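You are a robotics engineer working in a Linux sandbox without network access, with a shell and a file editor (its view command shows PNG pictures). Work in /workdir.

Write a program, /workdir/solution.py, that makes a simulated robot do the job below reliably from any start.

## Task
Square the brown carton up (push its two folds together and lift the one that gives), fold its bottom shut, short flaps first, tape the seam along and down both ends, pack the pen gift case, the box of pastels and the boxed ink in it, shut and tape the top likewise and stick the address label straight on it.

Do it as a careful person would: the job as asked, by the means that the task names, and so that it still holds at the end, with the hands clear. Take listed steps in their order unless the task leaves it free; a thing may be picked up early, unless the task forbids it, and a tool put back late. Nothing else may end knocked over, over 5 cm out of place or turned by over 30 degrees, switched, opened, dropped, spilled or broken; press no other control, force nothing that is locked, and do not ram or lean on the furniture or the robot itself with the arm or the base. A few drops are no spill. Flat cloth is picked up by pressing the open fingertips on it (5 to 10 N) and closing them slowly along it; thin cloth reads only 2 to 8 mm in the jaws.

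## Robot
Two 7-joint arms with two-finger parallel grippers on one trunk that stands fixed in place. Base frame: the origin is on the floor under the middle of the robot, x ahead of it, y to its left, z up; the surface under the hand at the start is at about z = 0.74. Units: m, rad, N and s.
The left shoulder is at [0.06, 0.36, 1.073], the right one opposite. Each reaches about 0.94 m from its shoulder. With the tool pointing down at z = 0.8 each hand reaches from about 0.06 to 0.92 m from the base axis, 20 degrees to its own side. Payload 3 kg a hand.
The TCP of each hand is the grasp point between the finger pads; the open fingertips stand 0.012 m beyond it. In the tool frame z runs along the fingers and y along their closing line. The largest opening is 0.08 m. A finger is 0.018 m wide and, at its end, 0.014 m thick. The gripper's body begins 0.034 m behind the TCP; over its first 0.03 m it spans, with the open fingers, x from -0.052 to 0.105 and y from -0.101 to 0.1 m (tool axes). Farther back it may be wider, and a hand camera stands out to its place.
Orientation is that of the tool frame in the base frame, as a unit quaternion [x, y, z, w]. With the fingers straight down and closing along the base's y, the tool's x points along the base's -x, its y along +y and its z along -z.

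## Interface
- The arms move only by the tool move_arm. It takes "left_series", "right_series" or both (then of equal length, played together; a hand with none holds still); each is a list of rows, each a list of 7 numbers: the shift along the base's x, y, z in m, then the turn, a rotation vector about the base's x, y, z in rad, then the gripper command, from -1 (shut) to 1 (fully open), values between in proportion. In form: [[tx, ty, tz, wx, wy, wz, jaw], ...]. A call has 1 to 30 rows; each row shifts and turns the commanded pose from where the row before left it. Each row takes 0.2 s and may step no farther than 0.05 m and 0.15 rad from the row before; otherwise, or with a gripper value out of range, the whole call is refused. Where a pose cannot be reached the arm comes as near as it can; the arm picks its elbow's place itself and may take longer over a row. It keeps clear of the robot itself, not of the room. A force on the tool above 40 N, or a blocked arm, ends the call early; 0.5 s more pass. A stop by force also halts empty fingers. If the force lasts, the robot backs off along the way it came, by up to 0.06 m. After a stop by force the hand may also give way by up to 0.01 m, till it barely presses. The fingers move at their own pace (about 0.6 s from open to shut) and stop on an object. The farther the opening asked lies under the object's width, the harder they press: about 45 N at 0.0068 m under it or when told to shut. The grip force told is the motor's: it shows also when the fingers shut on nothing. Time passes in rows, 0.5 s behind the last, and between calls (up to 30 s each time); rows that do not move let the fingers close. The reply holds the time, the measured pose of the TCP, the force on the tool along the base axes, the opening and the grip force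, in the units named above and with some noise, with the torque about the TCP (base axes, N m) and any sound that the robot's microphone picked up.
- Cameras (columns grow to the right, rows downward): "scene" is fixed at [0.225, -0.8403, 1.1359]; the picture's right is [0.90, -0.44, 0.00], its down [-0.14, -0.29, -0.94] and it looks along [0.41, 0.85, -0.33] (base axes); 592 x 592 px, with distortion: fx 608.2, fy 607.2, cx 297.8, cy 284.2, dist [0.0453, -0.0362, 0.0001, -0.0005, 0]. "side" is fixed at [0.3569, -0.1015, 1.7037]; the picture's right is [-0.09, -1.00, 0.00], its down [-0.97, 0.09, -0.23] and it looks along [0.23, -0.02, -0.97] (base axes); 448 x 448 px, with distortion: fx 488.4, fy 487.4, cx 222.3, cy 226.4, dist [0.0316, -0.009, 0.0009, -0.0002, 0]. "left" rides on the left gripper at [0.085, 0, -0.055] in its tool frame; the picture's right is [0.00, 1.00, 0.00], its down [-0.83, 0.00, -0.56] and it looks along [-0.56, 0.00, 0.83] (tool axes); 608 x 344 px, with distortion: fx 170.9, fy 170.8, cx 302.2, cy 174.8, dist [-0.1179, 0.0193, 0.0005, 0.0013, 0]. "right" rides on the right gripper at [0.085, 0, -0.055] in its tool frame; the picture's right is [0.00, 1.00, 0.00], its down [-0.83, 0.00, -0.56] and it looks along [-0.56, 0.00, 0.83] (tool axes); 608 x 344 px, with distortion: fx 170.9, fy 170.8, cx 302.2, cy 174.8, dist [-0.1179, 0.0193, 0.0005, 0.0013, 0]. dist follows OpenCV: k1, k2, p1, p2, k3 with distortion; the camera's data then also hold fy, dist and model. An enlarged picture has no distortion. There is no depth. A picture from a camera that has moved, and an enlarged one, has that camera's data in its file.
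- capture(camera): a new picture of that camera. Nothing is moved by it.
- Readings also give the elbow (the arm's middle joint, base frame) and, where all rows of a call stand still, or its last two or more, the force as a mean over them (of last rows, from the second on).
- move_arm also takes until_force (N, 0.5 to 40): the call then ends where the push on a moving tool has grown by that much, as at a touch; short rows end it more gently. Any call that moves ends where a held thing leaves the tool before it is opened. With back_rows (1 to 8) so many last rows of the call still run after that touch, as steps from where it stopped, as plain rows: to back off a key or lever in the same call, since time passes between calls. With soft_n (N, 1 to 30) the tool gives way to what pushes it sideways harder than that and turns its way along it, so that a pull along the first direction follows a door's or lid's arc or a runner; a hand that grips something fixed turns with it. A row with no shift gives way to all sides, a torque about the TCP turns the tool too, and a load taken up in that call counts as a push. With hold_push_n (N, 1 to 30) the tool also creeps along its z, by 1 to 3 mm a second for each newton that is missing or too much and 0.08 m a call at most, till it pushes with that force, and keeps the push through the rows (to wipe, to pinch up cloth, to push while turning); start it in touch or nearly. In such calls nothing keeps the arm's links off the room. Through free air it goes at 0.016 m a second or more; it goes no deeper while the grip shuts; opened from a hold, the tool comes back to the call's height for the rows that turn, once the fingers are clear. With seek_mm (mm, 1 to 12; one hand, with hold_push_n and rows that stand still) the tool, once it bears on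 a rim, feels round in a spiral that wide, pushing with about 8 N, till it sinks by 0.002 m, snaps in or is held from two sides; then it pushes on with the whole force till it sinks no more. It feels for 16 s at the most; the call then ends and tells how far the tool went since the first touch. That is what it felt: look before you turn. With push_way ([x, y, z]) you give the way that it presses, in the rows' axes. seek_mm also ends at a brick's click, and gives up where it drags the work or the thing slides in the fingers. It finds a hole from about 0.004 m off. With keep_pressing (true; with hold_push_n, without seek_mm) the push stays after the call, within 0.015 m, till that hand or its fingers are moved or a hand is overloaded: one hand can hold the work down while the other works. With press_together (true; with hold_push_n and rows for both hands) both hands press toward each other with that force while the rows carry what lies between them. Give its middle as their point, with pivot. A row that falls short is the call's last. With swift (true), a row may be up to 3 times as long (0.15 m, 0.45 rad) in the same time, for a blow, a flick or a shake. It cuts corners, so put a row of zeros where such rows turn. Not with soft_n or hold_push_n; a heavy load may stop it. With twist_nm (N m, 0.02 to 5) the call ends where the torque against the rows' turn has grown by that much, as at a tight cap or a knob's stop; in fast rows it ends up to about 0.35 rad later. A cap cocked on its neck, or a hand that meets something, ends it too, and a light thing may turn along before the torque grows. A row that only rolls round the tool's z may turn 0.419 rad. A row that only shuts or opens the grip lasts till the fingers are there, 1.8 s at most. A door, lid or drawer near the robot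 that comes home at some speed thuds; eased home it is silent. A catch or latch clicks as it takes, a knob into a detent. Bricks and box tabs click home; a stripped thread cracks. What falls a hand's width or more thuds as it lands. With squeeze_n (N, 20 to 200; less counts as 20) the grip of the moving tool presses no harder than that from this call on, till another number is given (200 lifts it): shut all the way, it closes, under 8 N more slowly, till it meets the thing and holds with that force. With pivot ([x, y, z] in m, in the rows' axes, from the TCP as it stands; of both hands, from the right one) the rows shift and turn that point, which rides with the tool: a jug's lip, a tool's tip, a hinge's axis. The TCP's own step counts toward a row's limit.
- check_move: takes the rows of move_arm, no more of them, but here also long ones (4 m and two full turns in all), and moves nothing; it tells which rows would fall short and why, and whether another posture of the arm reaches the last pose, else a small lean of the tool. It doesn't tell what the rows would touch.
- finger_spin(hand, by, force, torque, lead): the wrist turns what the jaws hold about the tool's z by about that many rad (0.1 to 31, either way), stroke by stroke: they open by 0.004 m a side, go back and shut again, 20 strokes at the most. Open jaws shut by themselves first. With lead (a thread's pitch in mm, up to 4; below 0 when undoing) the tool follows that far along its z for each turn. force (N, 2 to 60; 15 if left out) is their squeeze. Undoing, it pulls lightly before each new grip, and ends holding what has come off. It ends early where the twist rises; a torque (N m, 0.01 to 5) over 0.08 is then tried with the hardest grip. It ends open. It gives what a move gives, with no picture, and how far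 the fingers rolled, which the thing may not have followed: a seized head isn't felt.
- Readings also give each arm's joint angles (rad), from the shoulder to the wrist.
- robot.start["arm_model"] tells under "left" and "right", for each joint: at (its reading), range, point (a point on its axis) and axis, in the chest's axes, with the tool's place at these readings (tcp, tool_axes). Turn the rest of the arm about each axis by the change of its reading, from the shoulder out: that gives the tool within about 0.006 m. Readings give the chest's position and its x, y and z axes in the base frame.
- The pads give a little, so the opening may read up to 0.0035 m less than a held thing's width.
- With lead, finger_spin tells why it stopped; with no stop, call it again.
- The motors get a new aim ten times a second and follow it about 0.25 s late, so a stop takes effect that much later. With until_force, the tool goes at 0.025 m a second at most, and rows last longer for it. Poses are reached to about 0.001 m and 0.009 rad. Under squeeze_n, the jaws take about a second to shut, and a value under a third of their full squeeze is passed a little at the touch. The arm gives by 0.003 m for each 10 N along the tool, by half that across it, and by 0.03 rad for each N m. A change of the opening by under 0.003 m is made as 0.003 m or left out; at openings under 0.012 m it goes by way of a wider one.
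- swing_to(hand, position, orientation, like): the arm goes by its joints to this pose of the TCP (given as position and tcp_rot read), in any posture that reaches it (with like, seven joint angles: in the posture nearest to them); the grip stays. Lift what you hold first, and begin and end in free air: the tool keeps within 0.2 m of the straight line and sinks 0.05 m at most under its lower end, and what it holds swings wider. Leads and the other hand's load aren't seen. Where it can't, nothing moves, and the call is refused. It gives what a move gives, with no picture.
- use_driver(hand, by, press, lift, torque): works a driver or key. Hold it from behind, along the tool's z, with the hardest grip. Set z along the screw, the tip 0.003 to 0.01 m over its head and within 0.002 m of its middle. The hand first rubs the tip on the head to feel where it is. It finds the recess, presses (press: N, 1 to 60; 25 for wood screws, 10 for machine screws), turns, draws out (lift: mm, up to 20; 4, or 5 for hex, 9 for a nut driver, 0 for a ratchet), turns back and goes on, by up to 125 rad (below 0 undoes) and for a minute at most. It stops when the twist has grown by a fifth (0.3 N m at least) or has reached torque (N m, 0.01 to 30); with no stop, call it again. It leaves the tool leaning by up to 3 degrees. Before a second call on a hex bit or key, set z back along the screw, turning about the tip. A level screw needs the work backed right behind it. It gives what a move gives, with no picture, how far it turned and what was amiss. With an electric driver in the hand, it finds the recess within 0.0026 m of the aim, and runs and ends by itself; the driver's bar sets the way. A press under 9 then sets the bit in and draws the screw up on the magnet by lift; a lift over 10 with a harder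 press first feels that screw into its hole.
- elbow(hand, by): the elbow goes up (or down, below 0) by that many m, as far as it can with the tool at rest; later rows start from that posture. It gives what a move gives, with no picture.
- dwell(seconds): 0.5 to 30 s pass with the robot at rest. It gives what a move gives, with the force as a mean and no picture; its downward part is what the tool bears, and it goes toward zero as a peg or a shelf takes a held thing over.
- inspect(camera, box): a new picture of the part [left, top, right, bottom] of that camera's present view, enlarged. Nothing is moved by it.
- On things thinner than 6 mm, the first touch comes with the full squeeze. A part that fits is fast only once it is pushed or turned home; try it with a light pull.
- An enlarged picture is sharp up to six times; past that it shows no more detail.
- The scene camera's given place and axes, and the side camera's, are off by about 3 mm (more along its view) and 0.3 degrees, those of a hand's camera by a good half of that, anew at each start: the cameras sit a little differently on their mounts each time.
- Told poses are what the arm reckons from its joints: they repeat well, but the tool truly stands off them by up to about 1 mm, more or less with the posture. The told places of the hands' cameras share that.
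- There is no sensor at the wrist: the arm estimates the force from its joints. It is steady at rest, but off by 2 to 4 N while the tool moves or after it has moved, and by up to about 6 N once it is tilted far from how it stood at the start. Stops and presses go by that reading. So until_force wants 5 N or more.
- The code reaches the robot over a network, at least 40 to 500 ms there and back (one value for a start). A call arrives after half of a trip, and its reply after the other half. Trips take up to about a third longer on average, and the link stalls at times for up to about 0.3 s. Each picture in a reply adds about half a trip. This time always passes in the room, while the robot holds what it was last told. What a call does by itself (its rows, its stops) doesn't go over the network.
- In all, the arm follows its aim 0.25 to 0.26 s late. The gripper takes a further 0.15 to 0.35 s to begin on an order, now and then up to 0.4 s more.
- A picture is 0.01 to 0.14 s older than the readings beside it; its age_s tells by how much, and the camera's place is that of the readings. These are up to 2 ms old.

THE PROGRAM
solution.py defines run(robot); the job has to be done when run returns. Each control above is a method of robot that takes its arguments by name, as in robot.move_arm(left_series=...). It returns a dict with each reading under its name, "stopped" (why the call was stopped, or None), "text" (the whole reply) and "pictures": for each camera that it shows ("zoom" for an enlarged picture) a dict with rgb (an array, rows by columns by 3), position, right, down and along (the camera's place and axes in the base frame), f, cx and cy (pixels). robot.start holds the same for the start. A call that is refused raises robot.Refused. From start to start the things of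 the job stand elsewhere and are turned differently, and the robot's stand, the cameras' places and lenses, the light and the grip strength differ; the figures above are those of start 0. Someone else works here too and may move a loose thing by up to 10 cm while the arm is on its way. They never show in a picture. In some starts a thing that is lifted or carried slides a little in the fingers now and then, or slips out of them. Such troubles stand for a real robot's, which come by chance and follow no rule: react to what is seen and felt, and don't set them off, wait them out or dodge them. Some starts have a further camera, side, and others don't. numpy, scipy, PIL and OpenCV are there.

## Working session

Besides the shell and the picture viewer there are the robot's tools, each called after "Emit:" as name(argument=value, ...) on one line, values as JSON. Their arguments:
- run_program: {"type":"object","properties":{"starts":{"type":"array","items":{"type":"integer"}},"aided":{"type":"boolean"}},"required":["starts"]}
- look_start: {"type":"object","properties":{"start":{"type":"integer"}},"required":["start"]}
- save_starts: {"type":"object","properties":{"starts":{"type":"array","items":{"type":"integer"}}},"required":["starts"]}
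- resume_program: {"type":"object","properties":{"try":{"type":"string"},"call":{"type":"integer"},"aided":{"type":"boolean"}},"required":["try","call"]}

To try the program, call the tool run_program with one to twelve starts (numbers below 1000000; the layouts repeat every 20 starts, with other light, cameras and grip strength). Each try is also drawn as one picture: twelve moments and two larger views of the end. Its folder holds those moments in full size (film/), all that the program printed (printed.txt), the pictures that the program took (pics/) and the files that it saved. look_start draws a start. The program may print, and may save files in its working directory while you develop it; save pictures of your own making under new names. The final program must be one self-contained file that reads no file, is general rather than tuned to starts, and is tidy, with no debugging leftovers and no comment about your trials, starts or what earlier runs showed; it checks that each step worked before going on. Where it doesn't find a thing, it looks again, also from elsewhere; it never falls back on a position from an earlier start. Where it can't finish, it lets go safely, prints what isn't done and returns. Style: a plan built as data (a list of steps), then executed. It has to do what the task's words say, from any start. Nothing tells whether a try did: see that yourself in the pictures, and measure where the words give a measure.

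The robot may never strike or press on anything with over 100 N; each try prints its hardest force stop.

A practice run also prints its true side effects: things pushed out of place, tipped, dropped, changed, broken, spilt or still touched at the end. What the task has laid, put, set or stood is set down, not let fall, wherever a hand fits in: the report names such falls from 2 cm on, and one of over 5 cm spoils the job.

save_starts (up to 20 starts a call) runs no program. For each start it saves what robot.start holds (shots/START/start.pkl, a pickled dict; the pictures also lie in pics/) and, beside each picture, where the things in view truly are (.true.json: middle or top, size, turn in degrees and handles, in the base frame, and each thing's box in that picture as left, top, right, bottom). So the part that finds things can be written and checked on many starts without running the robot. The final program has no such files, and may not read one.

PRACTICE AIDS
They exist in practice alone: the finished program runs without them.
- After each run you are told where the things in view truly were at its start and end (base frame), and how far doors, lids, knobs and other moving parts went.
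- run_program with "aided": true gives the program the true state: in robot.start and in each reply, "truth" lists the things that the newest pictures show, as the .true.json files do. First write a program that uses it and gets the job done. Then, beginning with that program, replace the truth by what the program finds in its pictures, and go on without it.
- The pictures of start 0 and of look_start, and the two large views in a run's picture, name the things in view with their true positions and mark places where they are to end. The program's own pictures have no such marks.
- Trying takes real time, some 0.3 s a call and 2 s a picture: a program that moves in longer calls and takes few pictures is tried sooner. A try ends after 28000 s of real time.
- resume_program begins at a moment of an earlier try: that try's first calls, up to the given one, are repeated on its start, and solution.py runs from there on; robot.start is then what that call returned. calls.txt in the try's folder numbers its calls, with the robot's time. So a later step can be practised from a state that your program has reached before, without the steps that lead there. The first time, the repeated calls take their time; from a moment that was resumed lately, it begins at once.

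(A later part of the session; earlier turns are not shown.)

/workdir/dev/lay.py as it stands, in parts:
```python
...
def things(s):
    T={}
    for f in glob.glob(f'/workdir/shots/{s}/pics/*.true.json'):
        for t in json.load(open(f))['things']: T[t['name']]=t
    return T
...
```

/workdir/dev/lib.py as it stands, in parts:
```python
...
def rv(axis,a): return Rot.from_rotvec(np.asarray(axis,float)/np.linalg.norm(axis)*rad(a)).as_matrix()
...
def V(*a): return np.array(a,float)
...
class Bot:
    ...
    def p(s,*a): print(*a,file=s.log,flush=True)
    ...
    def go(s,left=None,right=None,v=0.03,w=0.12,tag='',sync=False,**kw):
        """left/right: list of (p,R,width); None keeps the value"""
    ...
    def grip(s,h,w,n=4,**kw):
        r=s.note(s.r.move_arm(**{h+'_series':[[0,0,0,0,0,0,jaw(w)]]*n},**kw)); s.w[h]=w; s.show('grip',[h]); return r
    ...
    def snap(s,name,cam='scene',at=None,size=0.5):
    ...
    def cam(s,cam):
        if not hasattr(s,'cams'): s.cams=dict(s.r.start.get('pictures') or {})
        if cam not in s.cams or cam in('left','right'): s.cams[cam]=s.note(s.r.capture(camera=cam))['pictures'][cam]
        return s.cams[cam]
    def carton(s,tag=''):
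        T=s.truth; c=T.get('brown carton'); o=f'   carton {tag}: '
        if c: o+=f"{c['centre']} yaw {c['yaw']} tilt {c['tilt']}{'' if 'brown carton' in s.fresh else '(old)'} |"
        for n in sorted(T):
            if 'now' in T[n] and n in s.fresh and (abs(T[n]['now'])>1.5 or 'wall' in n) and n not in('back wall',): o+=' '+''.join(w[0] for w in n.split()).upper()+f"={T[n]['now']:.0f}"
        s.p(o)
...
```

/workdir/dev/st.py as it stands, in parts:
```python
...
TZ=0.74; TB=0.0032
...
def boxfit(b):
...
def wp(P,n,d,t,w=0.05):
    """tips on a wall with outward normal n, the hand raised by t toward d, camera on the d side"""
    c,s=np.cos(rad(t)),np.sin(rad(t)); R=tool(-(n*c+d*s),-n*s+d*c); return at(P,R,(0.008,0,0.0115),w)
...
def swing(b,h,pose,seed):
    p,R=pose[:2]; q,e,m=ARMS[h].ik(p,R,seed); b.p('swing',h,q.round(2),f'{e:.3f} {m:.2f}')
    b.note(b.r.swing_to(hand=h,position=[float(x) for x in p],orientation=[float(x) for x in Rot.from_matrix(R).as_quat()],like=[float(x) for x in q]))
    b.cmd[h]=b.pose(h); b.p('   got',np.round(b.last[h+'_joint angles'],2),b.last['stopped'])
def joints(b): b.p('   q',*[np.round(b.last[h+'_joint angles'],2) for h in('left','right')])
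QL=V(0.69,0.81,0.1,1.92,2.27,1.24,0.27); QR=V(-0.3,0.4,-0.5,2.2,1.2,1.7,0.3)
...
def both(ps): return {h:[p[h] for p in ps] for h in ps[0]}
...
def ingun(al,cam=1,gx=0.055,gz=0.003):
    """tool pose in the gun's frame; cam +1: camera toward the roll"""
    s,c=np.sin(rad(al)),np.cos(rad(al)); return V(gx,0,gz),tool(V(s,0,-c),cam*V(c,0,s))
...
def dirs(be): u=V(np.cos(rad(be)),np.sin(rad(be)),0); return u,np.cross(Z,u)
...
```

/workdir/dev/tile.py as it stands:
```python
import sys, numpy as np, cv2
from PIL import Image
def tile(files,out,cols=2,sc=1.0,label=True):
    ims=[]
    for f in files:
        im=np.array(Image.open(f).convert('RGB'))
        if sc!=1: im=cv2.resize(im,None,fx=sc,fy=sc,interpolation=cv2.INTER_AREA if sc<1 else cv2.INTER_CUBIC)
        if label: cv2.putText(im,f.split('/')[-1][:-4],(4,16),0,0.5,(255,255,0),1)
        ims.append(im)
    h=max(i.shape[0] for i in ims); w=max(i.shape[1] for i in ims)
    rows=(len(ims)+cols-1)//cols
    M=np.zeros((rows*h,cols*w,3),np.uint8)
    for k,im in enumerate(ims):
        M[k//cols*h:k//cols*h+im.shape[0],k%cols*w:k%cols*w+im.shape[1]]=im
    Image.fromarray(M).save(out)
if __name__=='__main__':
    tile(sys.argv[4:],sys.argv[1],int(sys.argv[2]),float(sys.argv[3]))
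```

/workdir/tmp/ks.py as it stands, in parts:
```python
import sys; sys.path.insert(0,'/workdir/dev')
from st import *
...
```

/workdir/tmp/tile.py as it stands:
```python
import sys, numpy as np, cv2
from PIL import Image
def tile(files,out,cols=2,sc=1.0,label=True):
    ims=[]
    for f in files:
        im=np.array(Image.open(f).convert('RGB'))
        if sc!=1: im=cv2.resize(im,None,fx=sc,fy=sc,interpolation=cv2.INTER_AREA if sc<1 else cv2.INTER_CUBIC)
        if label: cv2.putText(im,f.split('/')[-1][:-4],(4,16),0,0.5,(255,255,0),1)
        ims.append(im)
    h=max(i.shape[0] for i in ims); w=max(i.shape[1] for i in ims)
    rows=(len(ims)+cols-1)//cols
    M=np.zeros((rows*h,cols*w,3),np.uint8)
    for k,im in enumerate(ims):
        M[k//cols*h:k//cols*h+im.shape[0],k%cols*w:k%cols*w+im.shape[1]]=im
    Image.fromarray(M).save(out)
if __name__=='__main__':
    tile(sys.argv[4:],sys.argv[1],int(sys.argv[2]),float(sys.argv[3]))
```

```bash
cd /workdir; cat >> dev/st.py <<'EOF'
def putgun(b,G,o,yaw):
    Rg=rv(Z,yaw); p=o+Rg@G[0]; R=Rg@G[1]
    b.go(right=(p+0.12*Z,R,0),v=0.02,w=0.08,tag='gun over'); b.go(right=(p+0.012*Z,),v=0.015)
    b.go(right=(p-0.006*Z,),v=0.003,until_force=6,tag='gun down'); b.grip('right',0.06); b.go(right=(p+0.15*Z,)); b.cam('right'); g=b.truth['blue tape gun']; b.p('gun',g['handles'],g['yaw'],g['tilt'])
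def flipv(b,be,off,roll0,sgn,t0=0,t1=0,N=6,w=0.04,enter=False,to=None):
    """quarter turn about v; off: (u,z) of the clamp from the middle; sgn +1: the robot's side goes down"""
    B=boxfit(b); v=B.b*np.sign(B.b@dirs(be)[1]); v[2]=0; v/=np.linalg.norm(v); u=np.cross(v,Z); M=B.M
    half=lambda d:abs(d@B.a)*0.1082+(0.118 if d@B.c<0 else 0.0496)*abs(d@B.c)
    d0=rv(v,roll0)@Z
    def P(g,ang=0,M1=M):
        Q=rv(v,sgn*ang); A=M1+Q@(off[0]*u+off[1]*Z)
        return {h:wp(A+s*(0.0732+g)*v,s*v,Q@d0,t0+(t1-t0)*ang/90,w) for h,s in(('left',-1),('right',1))}
    if enter:
        top=P(0.04,0,V(M[0],M[1],1.0)); swing(b,'left',top['left'],QL); swing(b,'right',top['right'],QR)
    b.go(**P(0.025,0,M+0.06*Z),tag='near'); b.go(**P(0.012),v=0.015); joints(b)
    b.go(**P(-0.01),v=0.002,until_force=6,tag='clamp')
    g=np.mean([(b.cmd[h][0]-P(0)[h][0])@v*s for h,s in(('left',-1),('right',1))]); b.p('g',g); g-=0.00045*N
    b.go(**P(g),v=0.002,tag='hold')
    lift=lambda ang:V(M[0],M[1],TZ+half(rv(v,sgn*ang).T@(-Z)))
    b.go(**P(g,0,M+0.02*Z),v=0.005,tag='lift'); b.cam('left'); boxfit(b)
    if to is not None:
        M=V(to[0],to[1],M[2]); b.go(**P(g,0,M+0.02*Z),v=0.01,tag='shift')
    for a0 in(0,45):
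        ways=[P(g,a,lift(a)+0.02*Z) for a in np.arange(5,46,5)+a0]
        b.go(**both(ways),v=0.02,w=0.11,tag='turn'); b.cam('left'); B1=boxfit(b)
        if abs(B1.M[2]-lift(a0+45)[2]-0.02)>0.02: raise Abort
    b.go(**P(g,90,lift(90)),v=0.004,tag='down'); joints(b); b.snap('down',at=M,size=0.9)
    b.go(**P(0.02,90,lift(90)),v=0.005,tag='open'); b.go(**P(0.03,90,lift(90)+0.07*Z),tag='up'); b.cam('left'); boxfit(b); b.carton()
EOF
cat > solution.py <<'EOF'
import sys; sys.path.insert(0,'/workdir/dev')
from st import *
@guard
def run(b):
    G=ingun(0,-1,0.06,0)
    putgun(b,G,V(0.516,-0.621,0.769),2); b.cam('left')
    flipv(b,204,(-0.02,0.01),-45,1,enter=True)
    flipv(b,204,(0,0),-45,1) if 0 else None
EOF
python3 - <<'EOF'
import sys; sys.path.insert(0,'/workdir/dev')
from st import *
u,v=dirs(204.5); print(u,v, rv(v,90)@u, rv(v,90)@Z)
EOF
tail -5 runs/072_start15/log.txt; grep box runs/06[01]*/log.txt runs/05*/log.txt| tail -3
```

```text
[-0.91   -0.4147  0.    ] [ 0.4147 -0.91    0.    ] [-0. -0. -1.] [-0.91   -0.4147  0.    ]
[339] lean |L 538,-186,922 e2,-1,11 1d F0,2,16 |R 305,-289,998 e-1,1,0 0d F-1,3,-7 o22.2/42
[341]  |L 538,-186,922 e2,-1,11 1d F0,2,15 |R 290,-296,994 e-2,0,0 0d F0,3,-7 o22.2/42
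[343]  |L 536,-186,971 e0,-1,0 0d F0,1,-1 |R 308,-288,1124 e-1,0,0 0d F0,2,-7 o22.2/42 heard:snap
[347]  |L 486,-76,1021 e0,-1,1 0d F1,1,-2 |R 567,-335,1186 e-1,0,0 0d F0,2,-7 o22.1/42
   carton : [0.472, -0.135, 0.859] yaw -155.0 tilt 90 | BBF=90 FBF=90 LBF=90 LW=88 RBF=90 RW=88
runs/057_start15/log.txt:   box M[ 0.5   -0.199  0.859] a[-0.91 -0.42 -0.  ] b[ 0.42 -0.91  0.  ] th87.9 2e-06
runs/057_start15/log.txt:   box M[ 0.5   -0.2    0.859] a[-0.91 -0.42 -0.  ] b[ 0.42 -0.91  0.  ] th88.0 2e-06
runs/057_start15/log.txt:   box M[ 0.5   -0.2    0.859] a[-0.92 -0.4  -0.  ] b[ 0.4  -0.92  0.  ] th88.1 2e-06
```

```bash
cd /workdir; cat > solution.py <<'EOF'
import sys; sys.path.insert(0,'/workdir/dev')
from st import *
@guard
def run(b):
    G=ingun(0,-1,0.06,0)
    putgun(b,G,V(0.516,-0.621,0.769),2); b.cam('left')
    flipv(b,204,(-0.02,0.01),-45,1,enter=True)
    flipv(b,204,(-0.034,0.018),-90,1,t1=8)
EOF
```

```text
(no output)
```

Emit:
resume_program(try="072_start15", call=164, aided=true)

```text
start 15: the program ran to its end; ended at 385 s after 19 calls; force stops 0; side effects: none; picture: runs/073_start15/film.png
truly, at the start (base frame, m): brown carton middle [0.477, -0.254, 0.742], turned -92.0 degrees; pen gift case middle [0.391, 0.054, 0.753], turned -81.0 degrees; brown carton inside top [0.435, -0.253, 0.813], turned -92.0 degrees; box of pastels middle [0.493, 0.088, 0.752], turned -50.0 degrees; boxed ink middle [0.499, -0.033, 0.766], turned 167.0 degrees; address label middle [0.676, 0.021, 0.815], turned -76.0 degrees; brown carton back top flap middle [0.555, -0.398, 0.751], turned to 0.0 degrees (shut 90.0, open 0.0); brown carton right top flap middle [0.55, -0.432, 0.744], turned to -0.0 degrees (shut 90.0, open 0.0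); brown carton back wall middle [0.471, -0.394, 0.751], turned to 178.0 degrees (shut 90.0, open 0.0); brown carton right wall middle [0.47, -0.429, 0.744], turned to 2.0 degrees (shut 90.0, open 0.0); blue tape gun middle [0.609, -0.6, 0.769], turned 2.0 degrees; label feeder middle [0.702, 0.027, 0.777], turned -76.0 degrees; brown carton back bottom flap middle [0.388, -0.391, 0.751], turned to 0.0 degrees (shut 90.0, open 0.0); brown carton right bottom flap middle [0.39, -0.426, 0.744], turned to -0.0 degrees (shut 90.0, open 0.0); brown carton front top flap middle [0.561, -0.258, 0.742], turned to 0.0 degrees (shut 90.0, open 0.0); carton leaflet middle [0.791, -0.285, 0.873], turned -90.0 degrees
truly, at the end (base frame, m): brown carton middle [0.472, -0.135, 0.859], turned -155.0 degrees; pen gift case middle [0.391, 0.054, 0.753], turned -81.0 degrees; brown carton inside top [0.502, -0.2, 0.901], turned -155.0 degrees; box of pastels middle [0.493, 0.088, 0.752], turned -50.0 degrees; address label middle [0.676, 0.021, 0.815], turned -76.0 degrees; brown carton back bottom flap middle [0.512, -0.236, 0.907], turned to 89.9 degrees (shut 90.0, open 0.0); brown carton front bottom flap middle [0.487, -0.168, 0.907], turned to 90.1 degrees (shut 90.0, open 0.0); brown carton back wall middle [0.527, -0.268, 0.859], turned to 92.2 degrees (shut 90.0, open 0.0); brown carton left bottom flap middle [0.564, -0.171, 0.903], turned to 89.7 degrees (shut 90.0, open 0.0); brown carton right bottom flap middle [0.435, -0.232, 0.903], turned to 89.7 degrees (shut 90.0, open 0.0); brown carton left wall middle [0.597, -0.157, 0.859], turned to 87.8 degrees (shut 90.0, open 0.0); brown carton back top flap middle [0.527, -0.267, 0.775], turned to 1.7 degrees (shut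 90.0, open 0.0); brown carton front top flap middle [0.472, -0.135, 0.775], turned to 0.2 degrees (shut 90.0, open 0.0); brown carton right wall middle [0.403, -0.246, 0.859], turned to 87.8 degrees (shut 90.0, open 0.0); brown carton right top flap middle [0.403, -0.246, 0.779], turned to -0.0 degrees (shut 90.0, open 0.0); carton leaflet middle [0.843, -0.261, 0.873], turned -84.0 degrees
truly, parts that move: brown carton back top flap turns from 90 (shut) to 0 (open) degrees: 0 at the start, 0 to 3.2 on the way, 1.7 at the end; brown carton right top flap turns from 90 (shut) to 0 (open) degrees: -0 at the start, -0 to -0 on the way, -0 at the end; brown carton back wall turns from 90 (shut) to 0 (open) degrees: 178 at the start, 92.2 to 178 on the way, 92.2 at the end; brown carton right wall turns from 90 (shut) to 0 (open) degrees: 2 at the start, 2 to 87.8 on the way, 87.8 at the end; brown carton back bottom flap turns from 90 (shut) to 0 (open) degrees: 0 at the start, 0 to 89.9 on the way, 89.9 at the end; brown carton right bottom flap turns from 90 (shut) to 0 (open) degrees: -0 at the start, -0 to 89.7 on the way, 89.7 at the end; brown carton front top flap turns from 90 (shut) to 0 (open) degrees: 0 at the start, -0.8 to 0.6 on the way, 0.2 at the end; brown carton front bottom flap turns from 90 (shut) to 0 (open) degrees: 90 at the start, 90 to 90.1 on the way, 90.1 at the end
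```

```bash
cd /workdir; dev/see 3 1
```

```text
/workdir/runs/073_start15
[353] gun over |R 576,-618,890 e0,1,1 0d F0,2,-4 o22.1/42
[356]  |R 577,-618,782 e1,1,1 1d F0,0,-4 o22.1/41
[358] gun down |R 576,-618,769 e0,0,0 0d F-2,0,-3 o22.1/41 STOP row 6 (right hand): F changed by as much as was 
[360] grip |R 577,-618,769 e0,0,0 1d F-2,0,-2
[362]  |R 576,-619,919 e0,0,0 1d F0,2,-1
gun [[0.518, -0.621, 0.769]] 2.0 0
   box M[ 0.5   -0.201  0.859] a[-0.91 -0.42 -0.  ] b[ 0.42 -0.91 -0.  ] th87.8 2e-06
swing left [0.45 0.14 0.28 2.45 2.66 1.06 1.  ] 0.000 0.21
   got [0.42 0.14 0.3  2.45 2.66 1.06 1.  ] None
swing right [-0.07  0.59 -0.25  1.79  1.09  2.13  1.37] 0.000 0.71
   got [-0.07  0.59 -0.26  1.79  1.09  2.13  1.37] None
[373] near |L 467,-96,923 e0,-1,0 0d F-3,-1,-2 |R 558,-295,923 e-1,0,0 0d F0,3,-3
[375]  |L 472,-110,869 e-1,-2,6 2d F-7,-1,16 |R 552,-283,863 e-1,0,0 1d F1,1,-2
   q [0.48 0.56 0.25 2.28 2.66 1.2  0.78] [-0.06  0.84 -0.2   1.75  1.08  2.    1.19]
[377] clamp |L 475,-114,869 e0,0,0 0d F-2,1,3 |R 550,-278,864 e0,0,0 0d F0,3,-2 STOP row 5 (left hand): F changed by as much as was a
g 0.00575764131319861
[379] hold |L 476,-114,869 e0,2,6 2d F-5,3,18 |R 549,-275,863 e0,0,0 0d F-1,3,0
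[380] lift |L 477,-115,882 e1,1,-1 1d F-2,-1,-2 |R 549,-275,883 e0,0,0 0d F0,2,-2
   box M[ 0.5   -0.202  0.859] a[-0.91 -0.42 -0.  ] b[ 0.42 -0.91 -0.  ] th87.8 2e-06
[384] turn |L 470,-118,933 e0,1,0 1d F0,-1,-3 |R 542,-278,933 e-1,0,0 0d F0,2,-3
   box M[ 0.5   -0.202  0.859] a[-0.91 -0.42 -0.  ] b[ 0.42 -0.91 -0.  ] th87.8 2e-06
ABORT 
```

View /workdir/runs/073_start15/film.png

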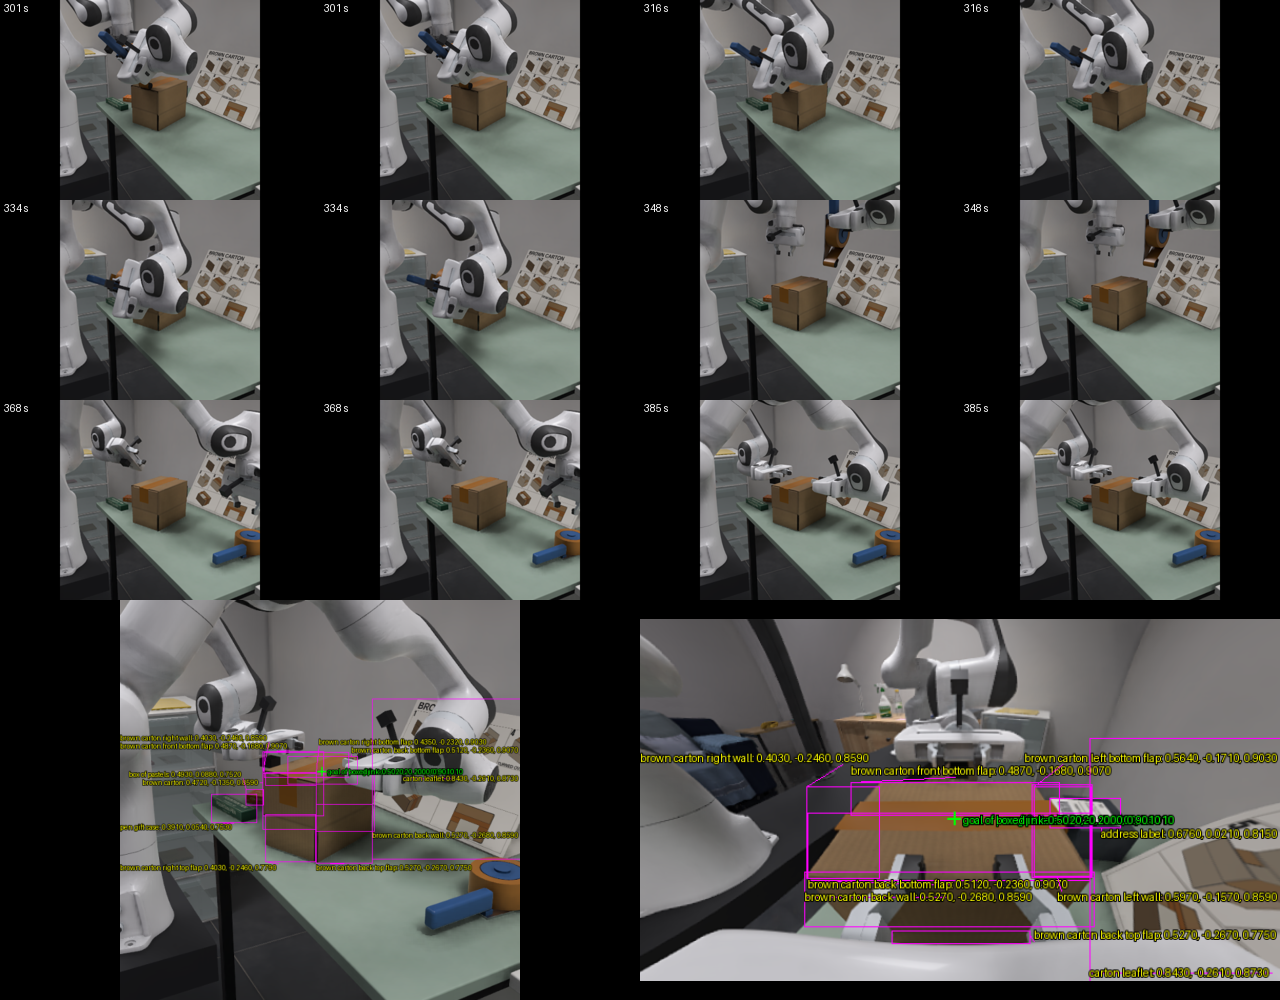

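```bash
cd /workdir; cat dev/lay.py; ls runs/073_start15 runs/073_start15/film; grep -l leaflet runs/07*/* 2>/dev/null | head; python3 dev/lay.py; ls tmp
```

```text
import json,glob,numpy as np,cv2,sys
sys.path.insert(0,'/workdir/dev')
from ortho import load,project
def things(s):
    T={}
    for f in glob.glob(f'/workdir/shots/{s}/pics/*.true.json'):
        for t in json.load(open(f))['things']: T[t['name']]=t
    return T
if __name__=='__main__':
    tiles=[]
    res=0.004
    xs=np.arange(1.1,0.15,-res); ys=np.arange(0.55,-0.95,-res)
    Xg,Yg=np.meshgrid(xs,ys,indexing='ij'); P=np.stack([Xg,Yg,0*Xg+0.74],-1)
    for s in range(20):
        im=np.zeros(P.shape,'u1'); best=np.zeros(P.shape[:2])-9
        for n in('left','right'):
            c=load(f'/workdir/shots/{s}/pics/000_{n}.png'); uv,z=project(c,P); d=P-c['position']; r=np.hypot(d@c['right'],d@c['down'])/z
            ok=(z>0)&(r<2.3)&(uv[...,0]>0)&(uv[...,0]<607)&(uv[...,1]>0)&(uv[...,1]<343); sc=np.where(ok,-np.linalg.norm(d,axis=-1),-9)
            w=cv2.remap(c['rgb'],uv[...,0].astype('f4'),uv[...,1].astype('f4'),cv2.INTER_LINEAR); m=sc>best; im[m]=w[m]; best[m]=sc[m]
        im=np.ascontiguousarray(im)
        px=lambda p:(int((0.55-p[1])/res),int((1.1-p[0])/res))
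        for x in(0.3,0.5,0.7,0.9):
            for y in(-0.8,-0.6,-0.4,-0.2,0,0.2,0.4): cv2.circle(im,px((x,y)),2 if (x,y)!=(0.5,0) else 4,(255,255,0),-1)
        cv2.putText(im,str(s),(3,15),0,0.6,(255,255,255),2)
        tiles.append(im)
    out=np.vstack([np.hstack(tiles[i:i+4]) for i in range(0,20,4)]); cv2.imwrite('/workdir/tmp/v.png',out[...,::-1]); print(out.shape)
runs/073_start15:
calls.txt
film
film.png
log.txt
pics
printed.txt
s01_abort.json
s01_abort.png
solution.py

runs/073_start15/film:
00_301s.png
01_301s.png
02_316s.png
03_316s.png
04_334s.png
05_334s.png
06_348s.png
07_348s.png
08_368s.png
09_368s.png
10_385s.png
11_385s.png
(1190, 1500, 3)
ik1.py
ik2.py
k2.py
ks.py
m_right.png
m_scene.png
m_side.png
mont.py
ortho.py
tile.py
v.png
```

View /workdir/tmp/v.png

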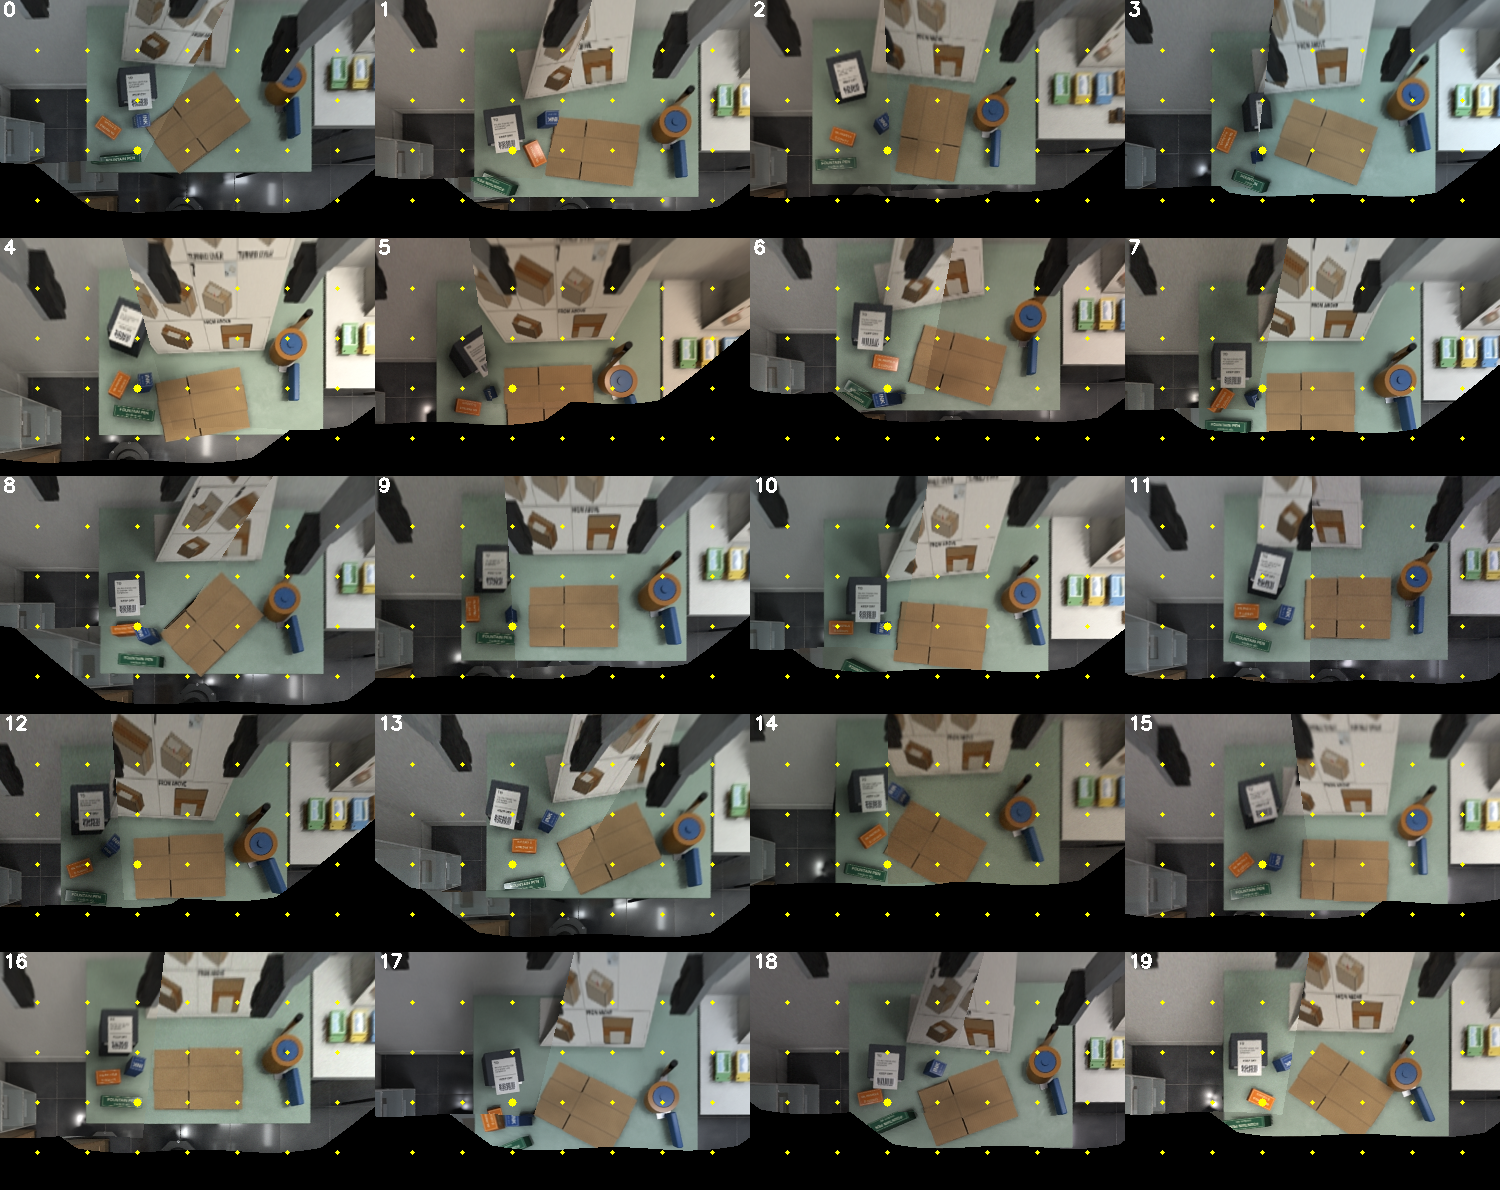

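```bash
cd /workdir; python3 - <<'EOF'
import sys; sys.path.insert(0,'dev')
from lay import things
import numpy as np
for s in range(20):
    T=things(s); o=f'{s:2d} '
    for n,k in(('brown carton','C'),('pen gift case','pen'),('box of pastels','pas'),('boxed ink','ink'),('label feeder','feed'),('blue tape gun','gun'),('carton leaflet','leaf')):
        t=T.get(n); o+=f"{k} {t['centre'][0]:.2f},{t['centre'][1]:.2f},{t['yaw']:.0f} | " if t else k+' - | '
    print(o)
print(things(15)['carton leaflet']); print(things(15)['blue tape gun']); print(things(15)['label feeder']);print(things(15)['address label'])
EOF
python3 dev/tile.py tmp/w.png 3 0.7 shots/15/pics/000_scene.png runs/073_start15/film/00*.png runs/073_start15/film/06*.png runs/073_start15/film/08*.png runs/073_start15/film/10*.png
```

```text
 0 C 0.56,-0.18,-53 | pen 0.47,0.08,-85 | pas 0.59,0.12,54 | ink 0.62,0.00,-173 | feed 0.73,0.03,-85 | gun - | leaf - | 
 1 C 0.51,-0.25,-97 | pen 0.37,0.06,68 | pas 0.49,-0.07,26 | ink 0.61,-0.11,92 | feed 0.58,0.05,-82 | gun 0.54,-0.61,4 | leaf - | 
 2 C 0.50,-0.16,-10 | pen 0.45,0.21,-87 | pas 0.55,0.18,-108 | ink 0.59,0.03,36 | feed - | gun 0.59,-0.40,-3 | leaf - | 
 3 C 0.56,-0.18,-110 | pen 0.38,0.05,-110 | pas 0.54,0.15,157 | ink 0.48,0.03,99 | feed 0.63,0.02,-84 | gun - | leaf - | 
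 4 C - | pen 0.40,0.02,-98 | pas 0.51,0.08,-27 | ink 0.51,-0.02,-173 | feed - | gun 0.60,-0.58,0 | leaf 0.74,-0.29,-88 | 
 5 C 0.47,-0.07,-88 | pen 0.32,0.18,-91 | pas 0.42,0.19,80 | ink 0.48,0.09,-159 | feed 0.61,0.18,-56 | gun 0.50,-0.41,18 | leaf 0.78,-0.18,-88 | 
 6 C 0.61,-0.21,-105 | pen 0.48,0.10,59 | pas 0.60,0.02,-100 | ink 0.46,-0.03,-167 | feed 0.72,0.08,-94 | gun 0.70,-0.55,-3 | leaf - | 
 7 C 0.44,-0.12,-90 | pen 0.35,0.12,-93 | pas 0.45,0.17,-32 | ink 0.46,0.05,-64 | feed 0.59,0.15,-90 | gun - | leaf 0.78,-0.19,-90 | 
 8 C 0.46,-0.24,-46 | pen 0.36,-0.02,-94 | pas 0.49,0.04,95 | ink 0.46,-0.06,24 | feed 0.64,0.06,-87 | gun - | leaf - | 
 9 C 0.54,-0.17,-90 | pen 0.45,0.07,-93 | pas 0.56,0.17,-178 | ink 0.54,0.01,-84 | feed - | gun - | leaf - | 
10 C 0.47,-0.14,-96 | pen 0.32,0.08,-116 | pas 0.50,0.19,-91 | ink 0.50,0.05,-5 | feed 0.60,0.11,-91 | gun - | leaf 0.79,-0.17,-85 | 
11 C 0.57,-0.26,-91 | pen 0.44,0.06,-104 | pas 0.56,0.07,-92 | ink 0.54,-0.07,165 | feed 0.67,-0.00,-104 | gun - | leaf - | 
12 C 0.48,-0.09,-88 | pen 0.37,0.21,-95 | pas 0.48,0.23,-71 | ink 0.56,0.12,-131 | feed 0.67,0.21,-87 | gun - | leaf - | 
13 C 0.53,-0.31,-65 | pen 0.42,-0.04,-80 | pas 0.57,-0.04,88 | ink 0.66,-0.13,-26 | feed 0.70,0.02,-101 | gun - | leaf - | 
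14 C 0.60,-0.12,-120 | pen 0.47,0.10,-102 | pas 0.61,0.07,-55 | ink 0.76,-0.06,-30 | feed 0.76,0.10,-85 | gun 0.65,-0.51,18 | leaf - | 
15 C 0.48,-0.25,-92 | pen 0.39,0.05,-81 | pas 0.49,0.09,-50 | ink 0.50,-0.03,167 | feed 0.70,0.03,-76 | gun 0.61,-0.60,2 | leaf 0.79,-0.28,-90 | 
16 C 0.59,-0.17,-90 | pen 0.50,0.07,-93 | pas 0.59,0.12,-86 | ink 0.63,0.03,76 | feed 0.74,0.10,-90 | gun - | leaf - | 
17 C 0.51,-0.22,-117 | pen 0.32,0.00,113 | pas 0.43,0.07,14 | ink 0.43,-0.05,-176 | feed 0.62,0.06,-82 | gun 0.47,-0.59,12 | leaf 0.82,-0.32,-91 | 
18 C 0.47,-0.25,-70 | pen 0.42,-0.03,113 | pas 0.53,0.07,-79 | ink 0.63,-0.17,-23 | feed 0.64,0.01,-94 | gun 0.59,-0.62,15 | leaf - | 
19 C 0.58,-0.25,-124 | pen 0.42,0.05,96 | pas 0.52,0.02,66 | ink 0.65,-0.06,116 | feed 0.68,0.08,-89 | gun 0.56,-0.57,23 | leaf - | 
{'name': 'carton leaflet', 'centre': [0.791, -0.285, 0.873], 'size': [0.42, 0.193, 0.265], 'yaw': -90.0, 'tilt': 0, 'foot_top_z': [0.74, 1.005], 'box': [69, 190, 261, 311]}
{'name': 'blue tape gun', 'centre': [0.609, -0.6, 0.769], 'size': [0.307, 0.125, 0.058], 'yaw': 2.0, 'tilt': 0, 'foot_top_z': [0.74, 0.798], 'handles': [[0.516, -0.621, 0.769]], 'box': [-92, 102, 106, 224]}
{'name': 'label feeder', 'centre': [0.702, 0.027, 0.777], 'size': [0.12, 0.118, 0.075], 'yaw': -76.0, 'tilt': 0, 'foot_top_z': [0.74, 0.815], 'box': [252, 176, 311, 233]}
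{'name': 'address label', 'centre': [0.676, 0.021, 0.815], 'size': [0.076, 0.114, 0.0], 'yaw': -76.0, 'tilt': 0, 'foot_top_z': [0.814, 0.816], 'box': [254, 185, 301, 225]}
```

View /workdir/tmp/w.png

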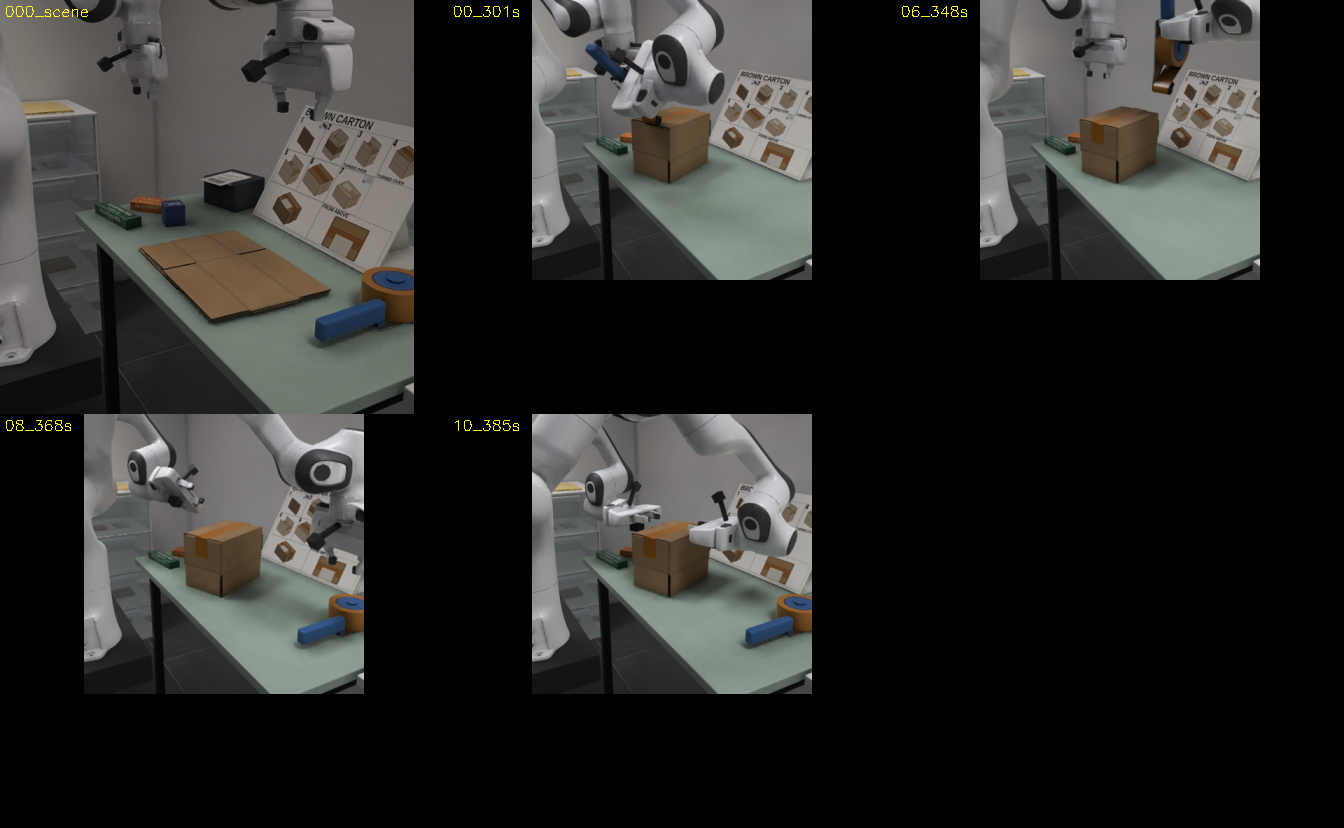

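```bash
cd /workdir; python3 - <<'EOF'
import glob,cv2,numpy as np,re
ims=[]
for d in sorted(glob.glob('runs/0[3-6]*_start15'))[::2]:
    f=sorted(glob.glob(d+'/film/*.png'))
    if not f: continue
    for g in (f[0],f[-1]):
        im=cv2.imread(g); im=cv2.resize(im,(300,300))[50:220,150:]; im=im.copy(); cv2.putText(im,d[5:8]+' '+g.split('_')[-1][:-4],(2,165),0,0.5,(0,255,255),1); ims.append(im)
while len(ims)%10: ims.append(ims[0]*0)
cv2.imwrite('tmp/v.png',np.vstack([np.hstack(ims[i:i+10]) for i in range(0,len(ims),10)]))
EOF
```

```text
(no output)
```

View /workdir/tmp/v.png

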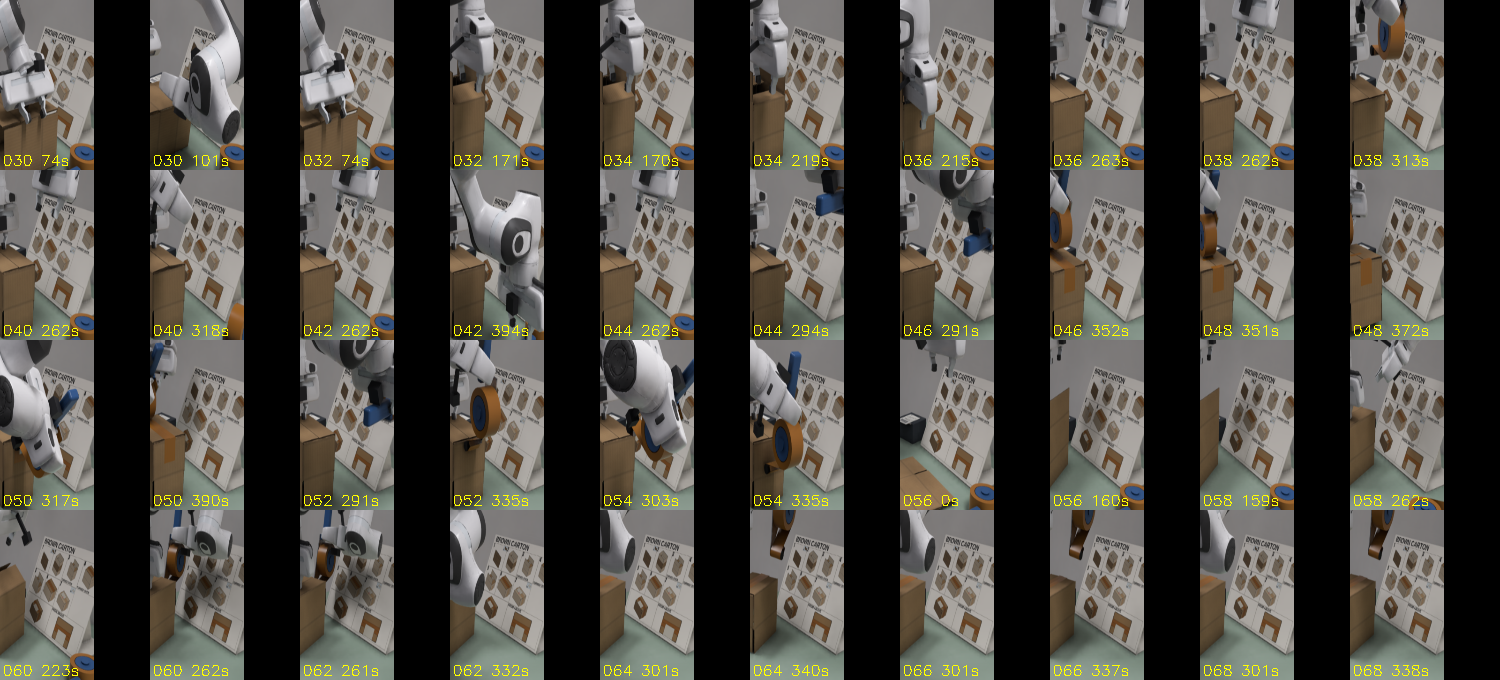

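```bash
cd /workdir; python3 - <<'EOF'
import glob,cv2,numpy as np,re
ims=[]
for d in ('runs/057_start15','runs/058_start15','runs/059_start15','runs/060_start15'):
    f=sorted(glob.glob(d+'/film/*.png'))[::2]
    for g in f:
        im=cv2.imread(g); im=cv2.resize(im,(400,400))[40:300,150:]; im=im.copy(); cv2.putText(im,d[5:8]+' '+g.split('_')[-1][:-4],(2,255),0,0.5,(0,255,255),1); ims.append(im)
while len(ims)%6: ims.append(ims[0]*0)
cv2.imwrite('tmp/v.png',np.vstack([np.hstack(ims[i:i+6]) for i in range(0,len(ims),6)]))
EOF
cut -c1-170 runs/057_start15/log.txt | grep -v carton | tail -22
```

```text
[179] grip |R 541,-282,959 e1,1,0 0d F-1,0,-1
[181]  |R 541,-282,1040 e0,1,1 0d F0,1,-2
   box M[ 0.471 -0.267  0.859] a[-0.18 -0.98 -0.  ] b[ 0.98 -0.18 -0.  ] th87.4 3e-06
   bearing 259.9
[183] on |R 542,-280,960 e1,0,1 0d F0,0,-1
[188] grip |R 542,-280,960 e1,0,1 0d F0,0,-2 o3.4/21
[193] turn |R 531,-264,960 e0,0,1 0d F-1,-1,-2 o3.4/22
   box M[ 0.5   -0.199  0.859] a[-0.91 -0.42 -0.  ] b[ 0.42 -0.91  0.  ] th87.9 2e-06
[196] grip |R 531,-264,960 e0,1,1 0d F-1,-1,-2
[197]  |R 531,-265,1040 e0,0,1 0d F-1,1,-2
   box M[ 0.5   -0.2    0.859] a[-0.91 -0.42 -0.  ] b[ 0.42 -0.91  0.  ] th88.0 2e-06
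   bearing 204.7
[202] over |L 533,-76,1044 e1,1,0 0d F-1,0,-1 |R 470,-322,1043 e1,0,1 0d F-1,0,-2
   q [ 0.53  0.18  0.21  2.02  0.16  0.63 -0.53] [-0.17 -0.26  0.1   2.42  0.43  1.23 -2.27]
[203]  |L 495,-93,1003 e0,1,0 0d F-1,0,-2 |R 506,-305,1004 e1,1,1 0d F-1,1,-2
[204] beside |L 495,-93,964 e-1,1,0 0d F-1,-1,-2 |R 505,-305,963 e1,1,1 0d F0,1,-2
   q [ 0.57  0.26  0.23  2.15  0.14  0.42 -0.47] [-0.14 -0.03  0.13  2.4   0.47  1.03 -2.3 ]
[210] to90 |L 523,-153,923 e0,0,5 0d F0,0,7 |R 479,-245,923 e2,1,5 1d F2,0,6
   q [ 0.67  0.49  0.17  1.91  0.08  0.42 -0.4 ] [-0.06 -0.01  0.2   2.5   0.56  0.86 -2.26]
[223] off |L 556,-80,1048 e1,1,0 0d F0,1,-3 |R 445,-317,1048 e1,0,1 0d F-1,1,-1
   box M[ 0.5   -0.2    0.859] a[-0.92 -0.4  -0.  ] b[ 0.4  -0.92  0.  ] th88.1 2e-06
   bearing 203.8
```

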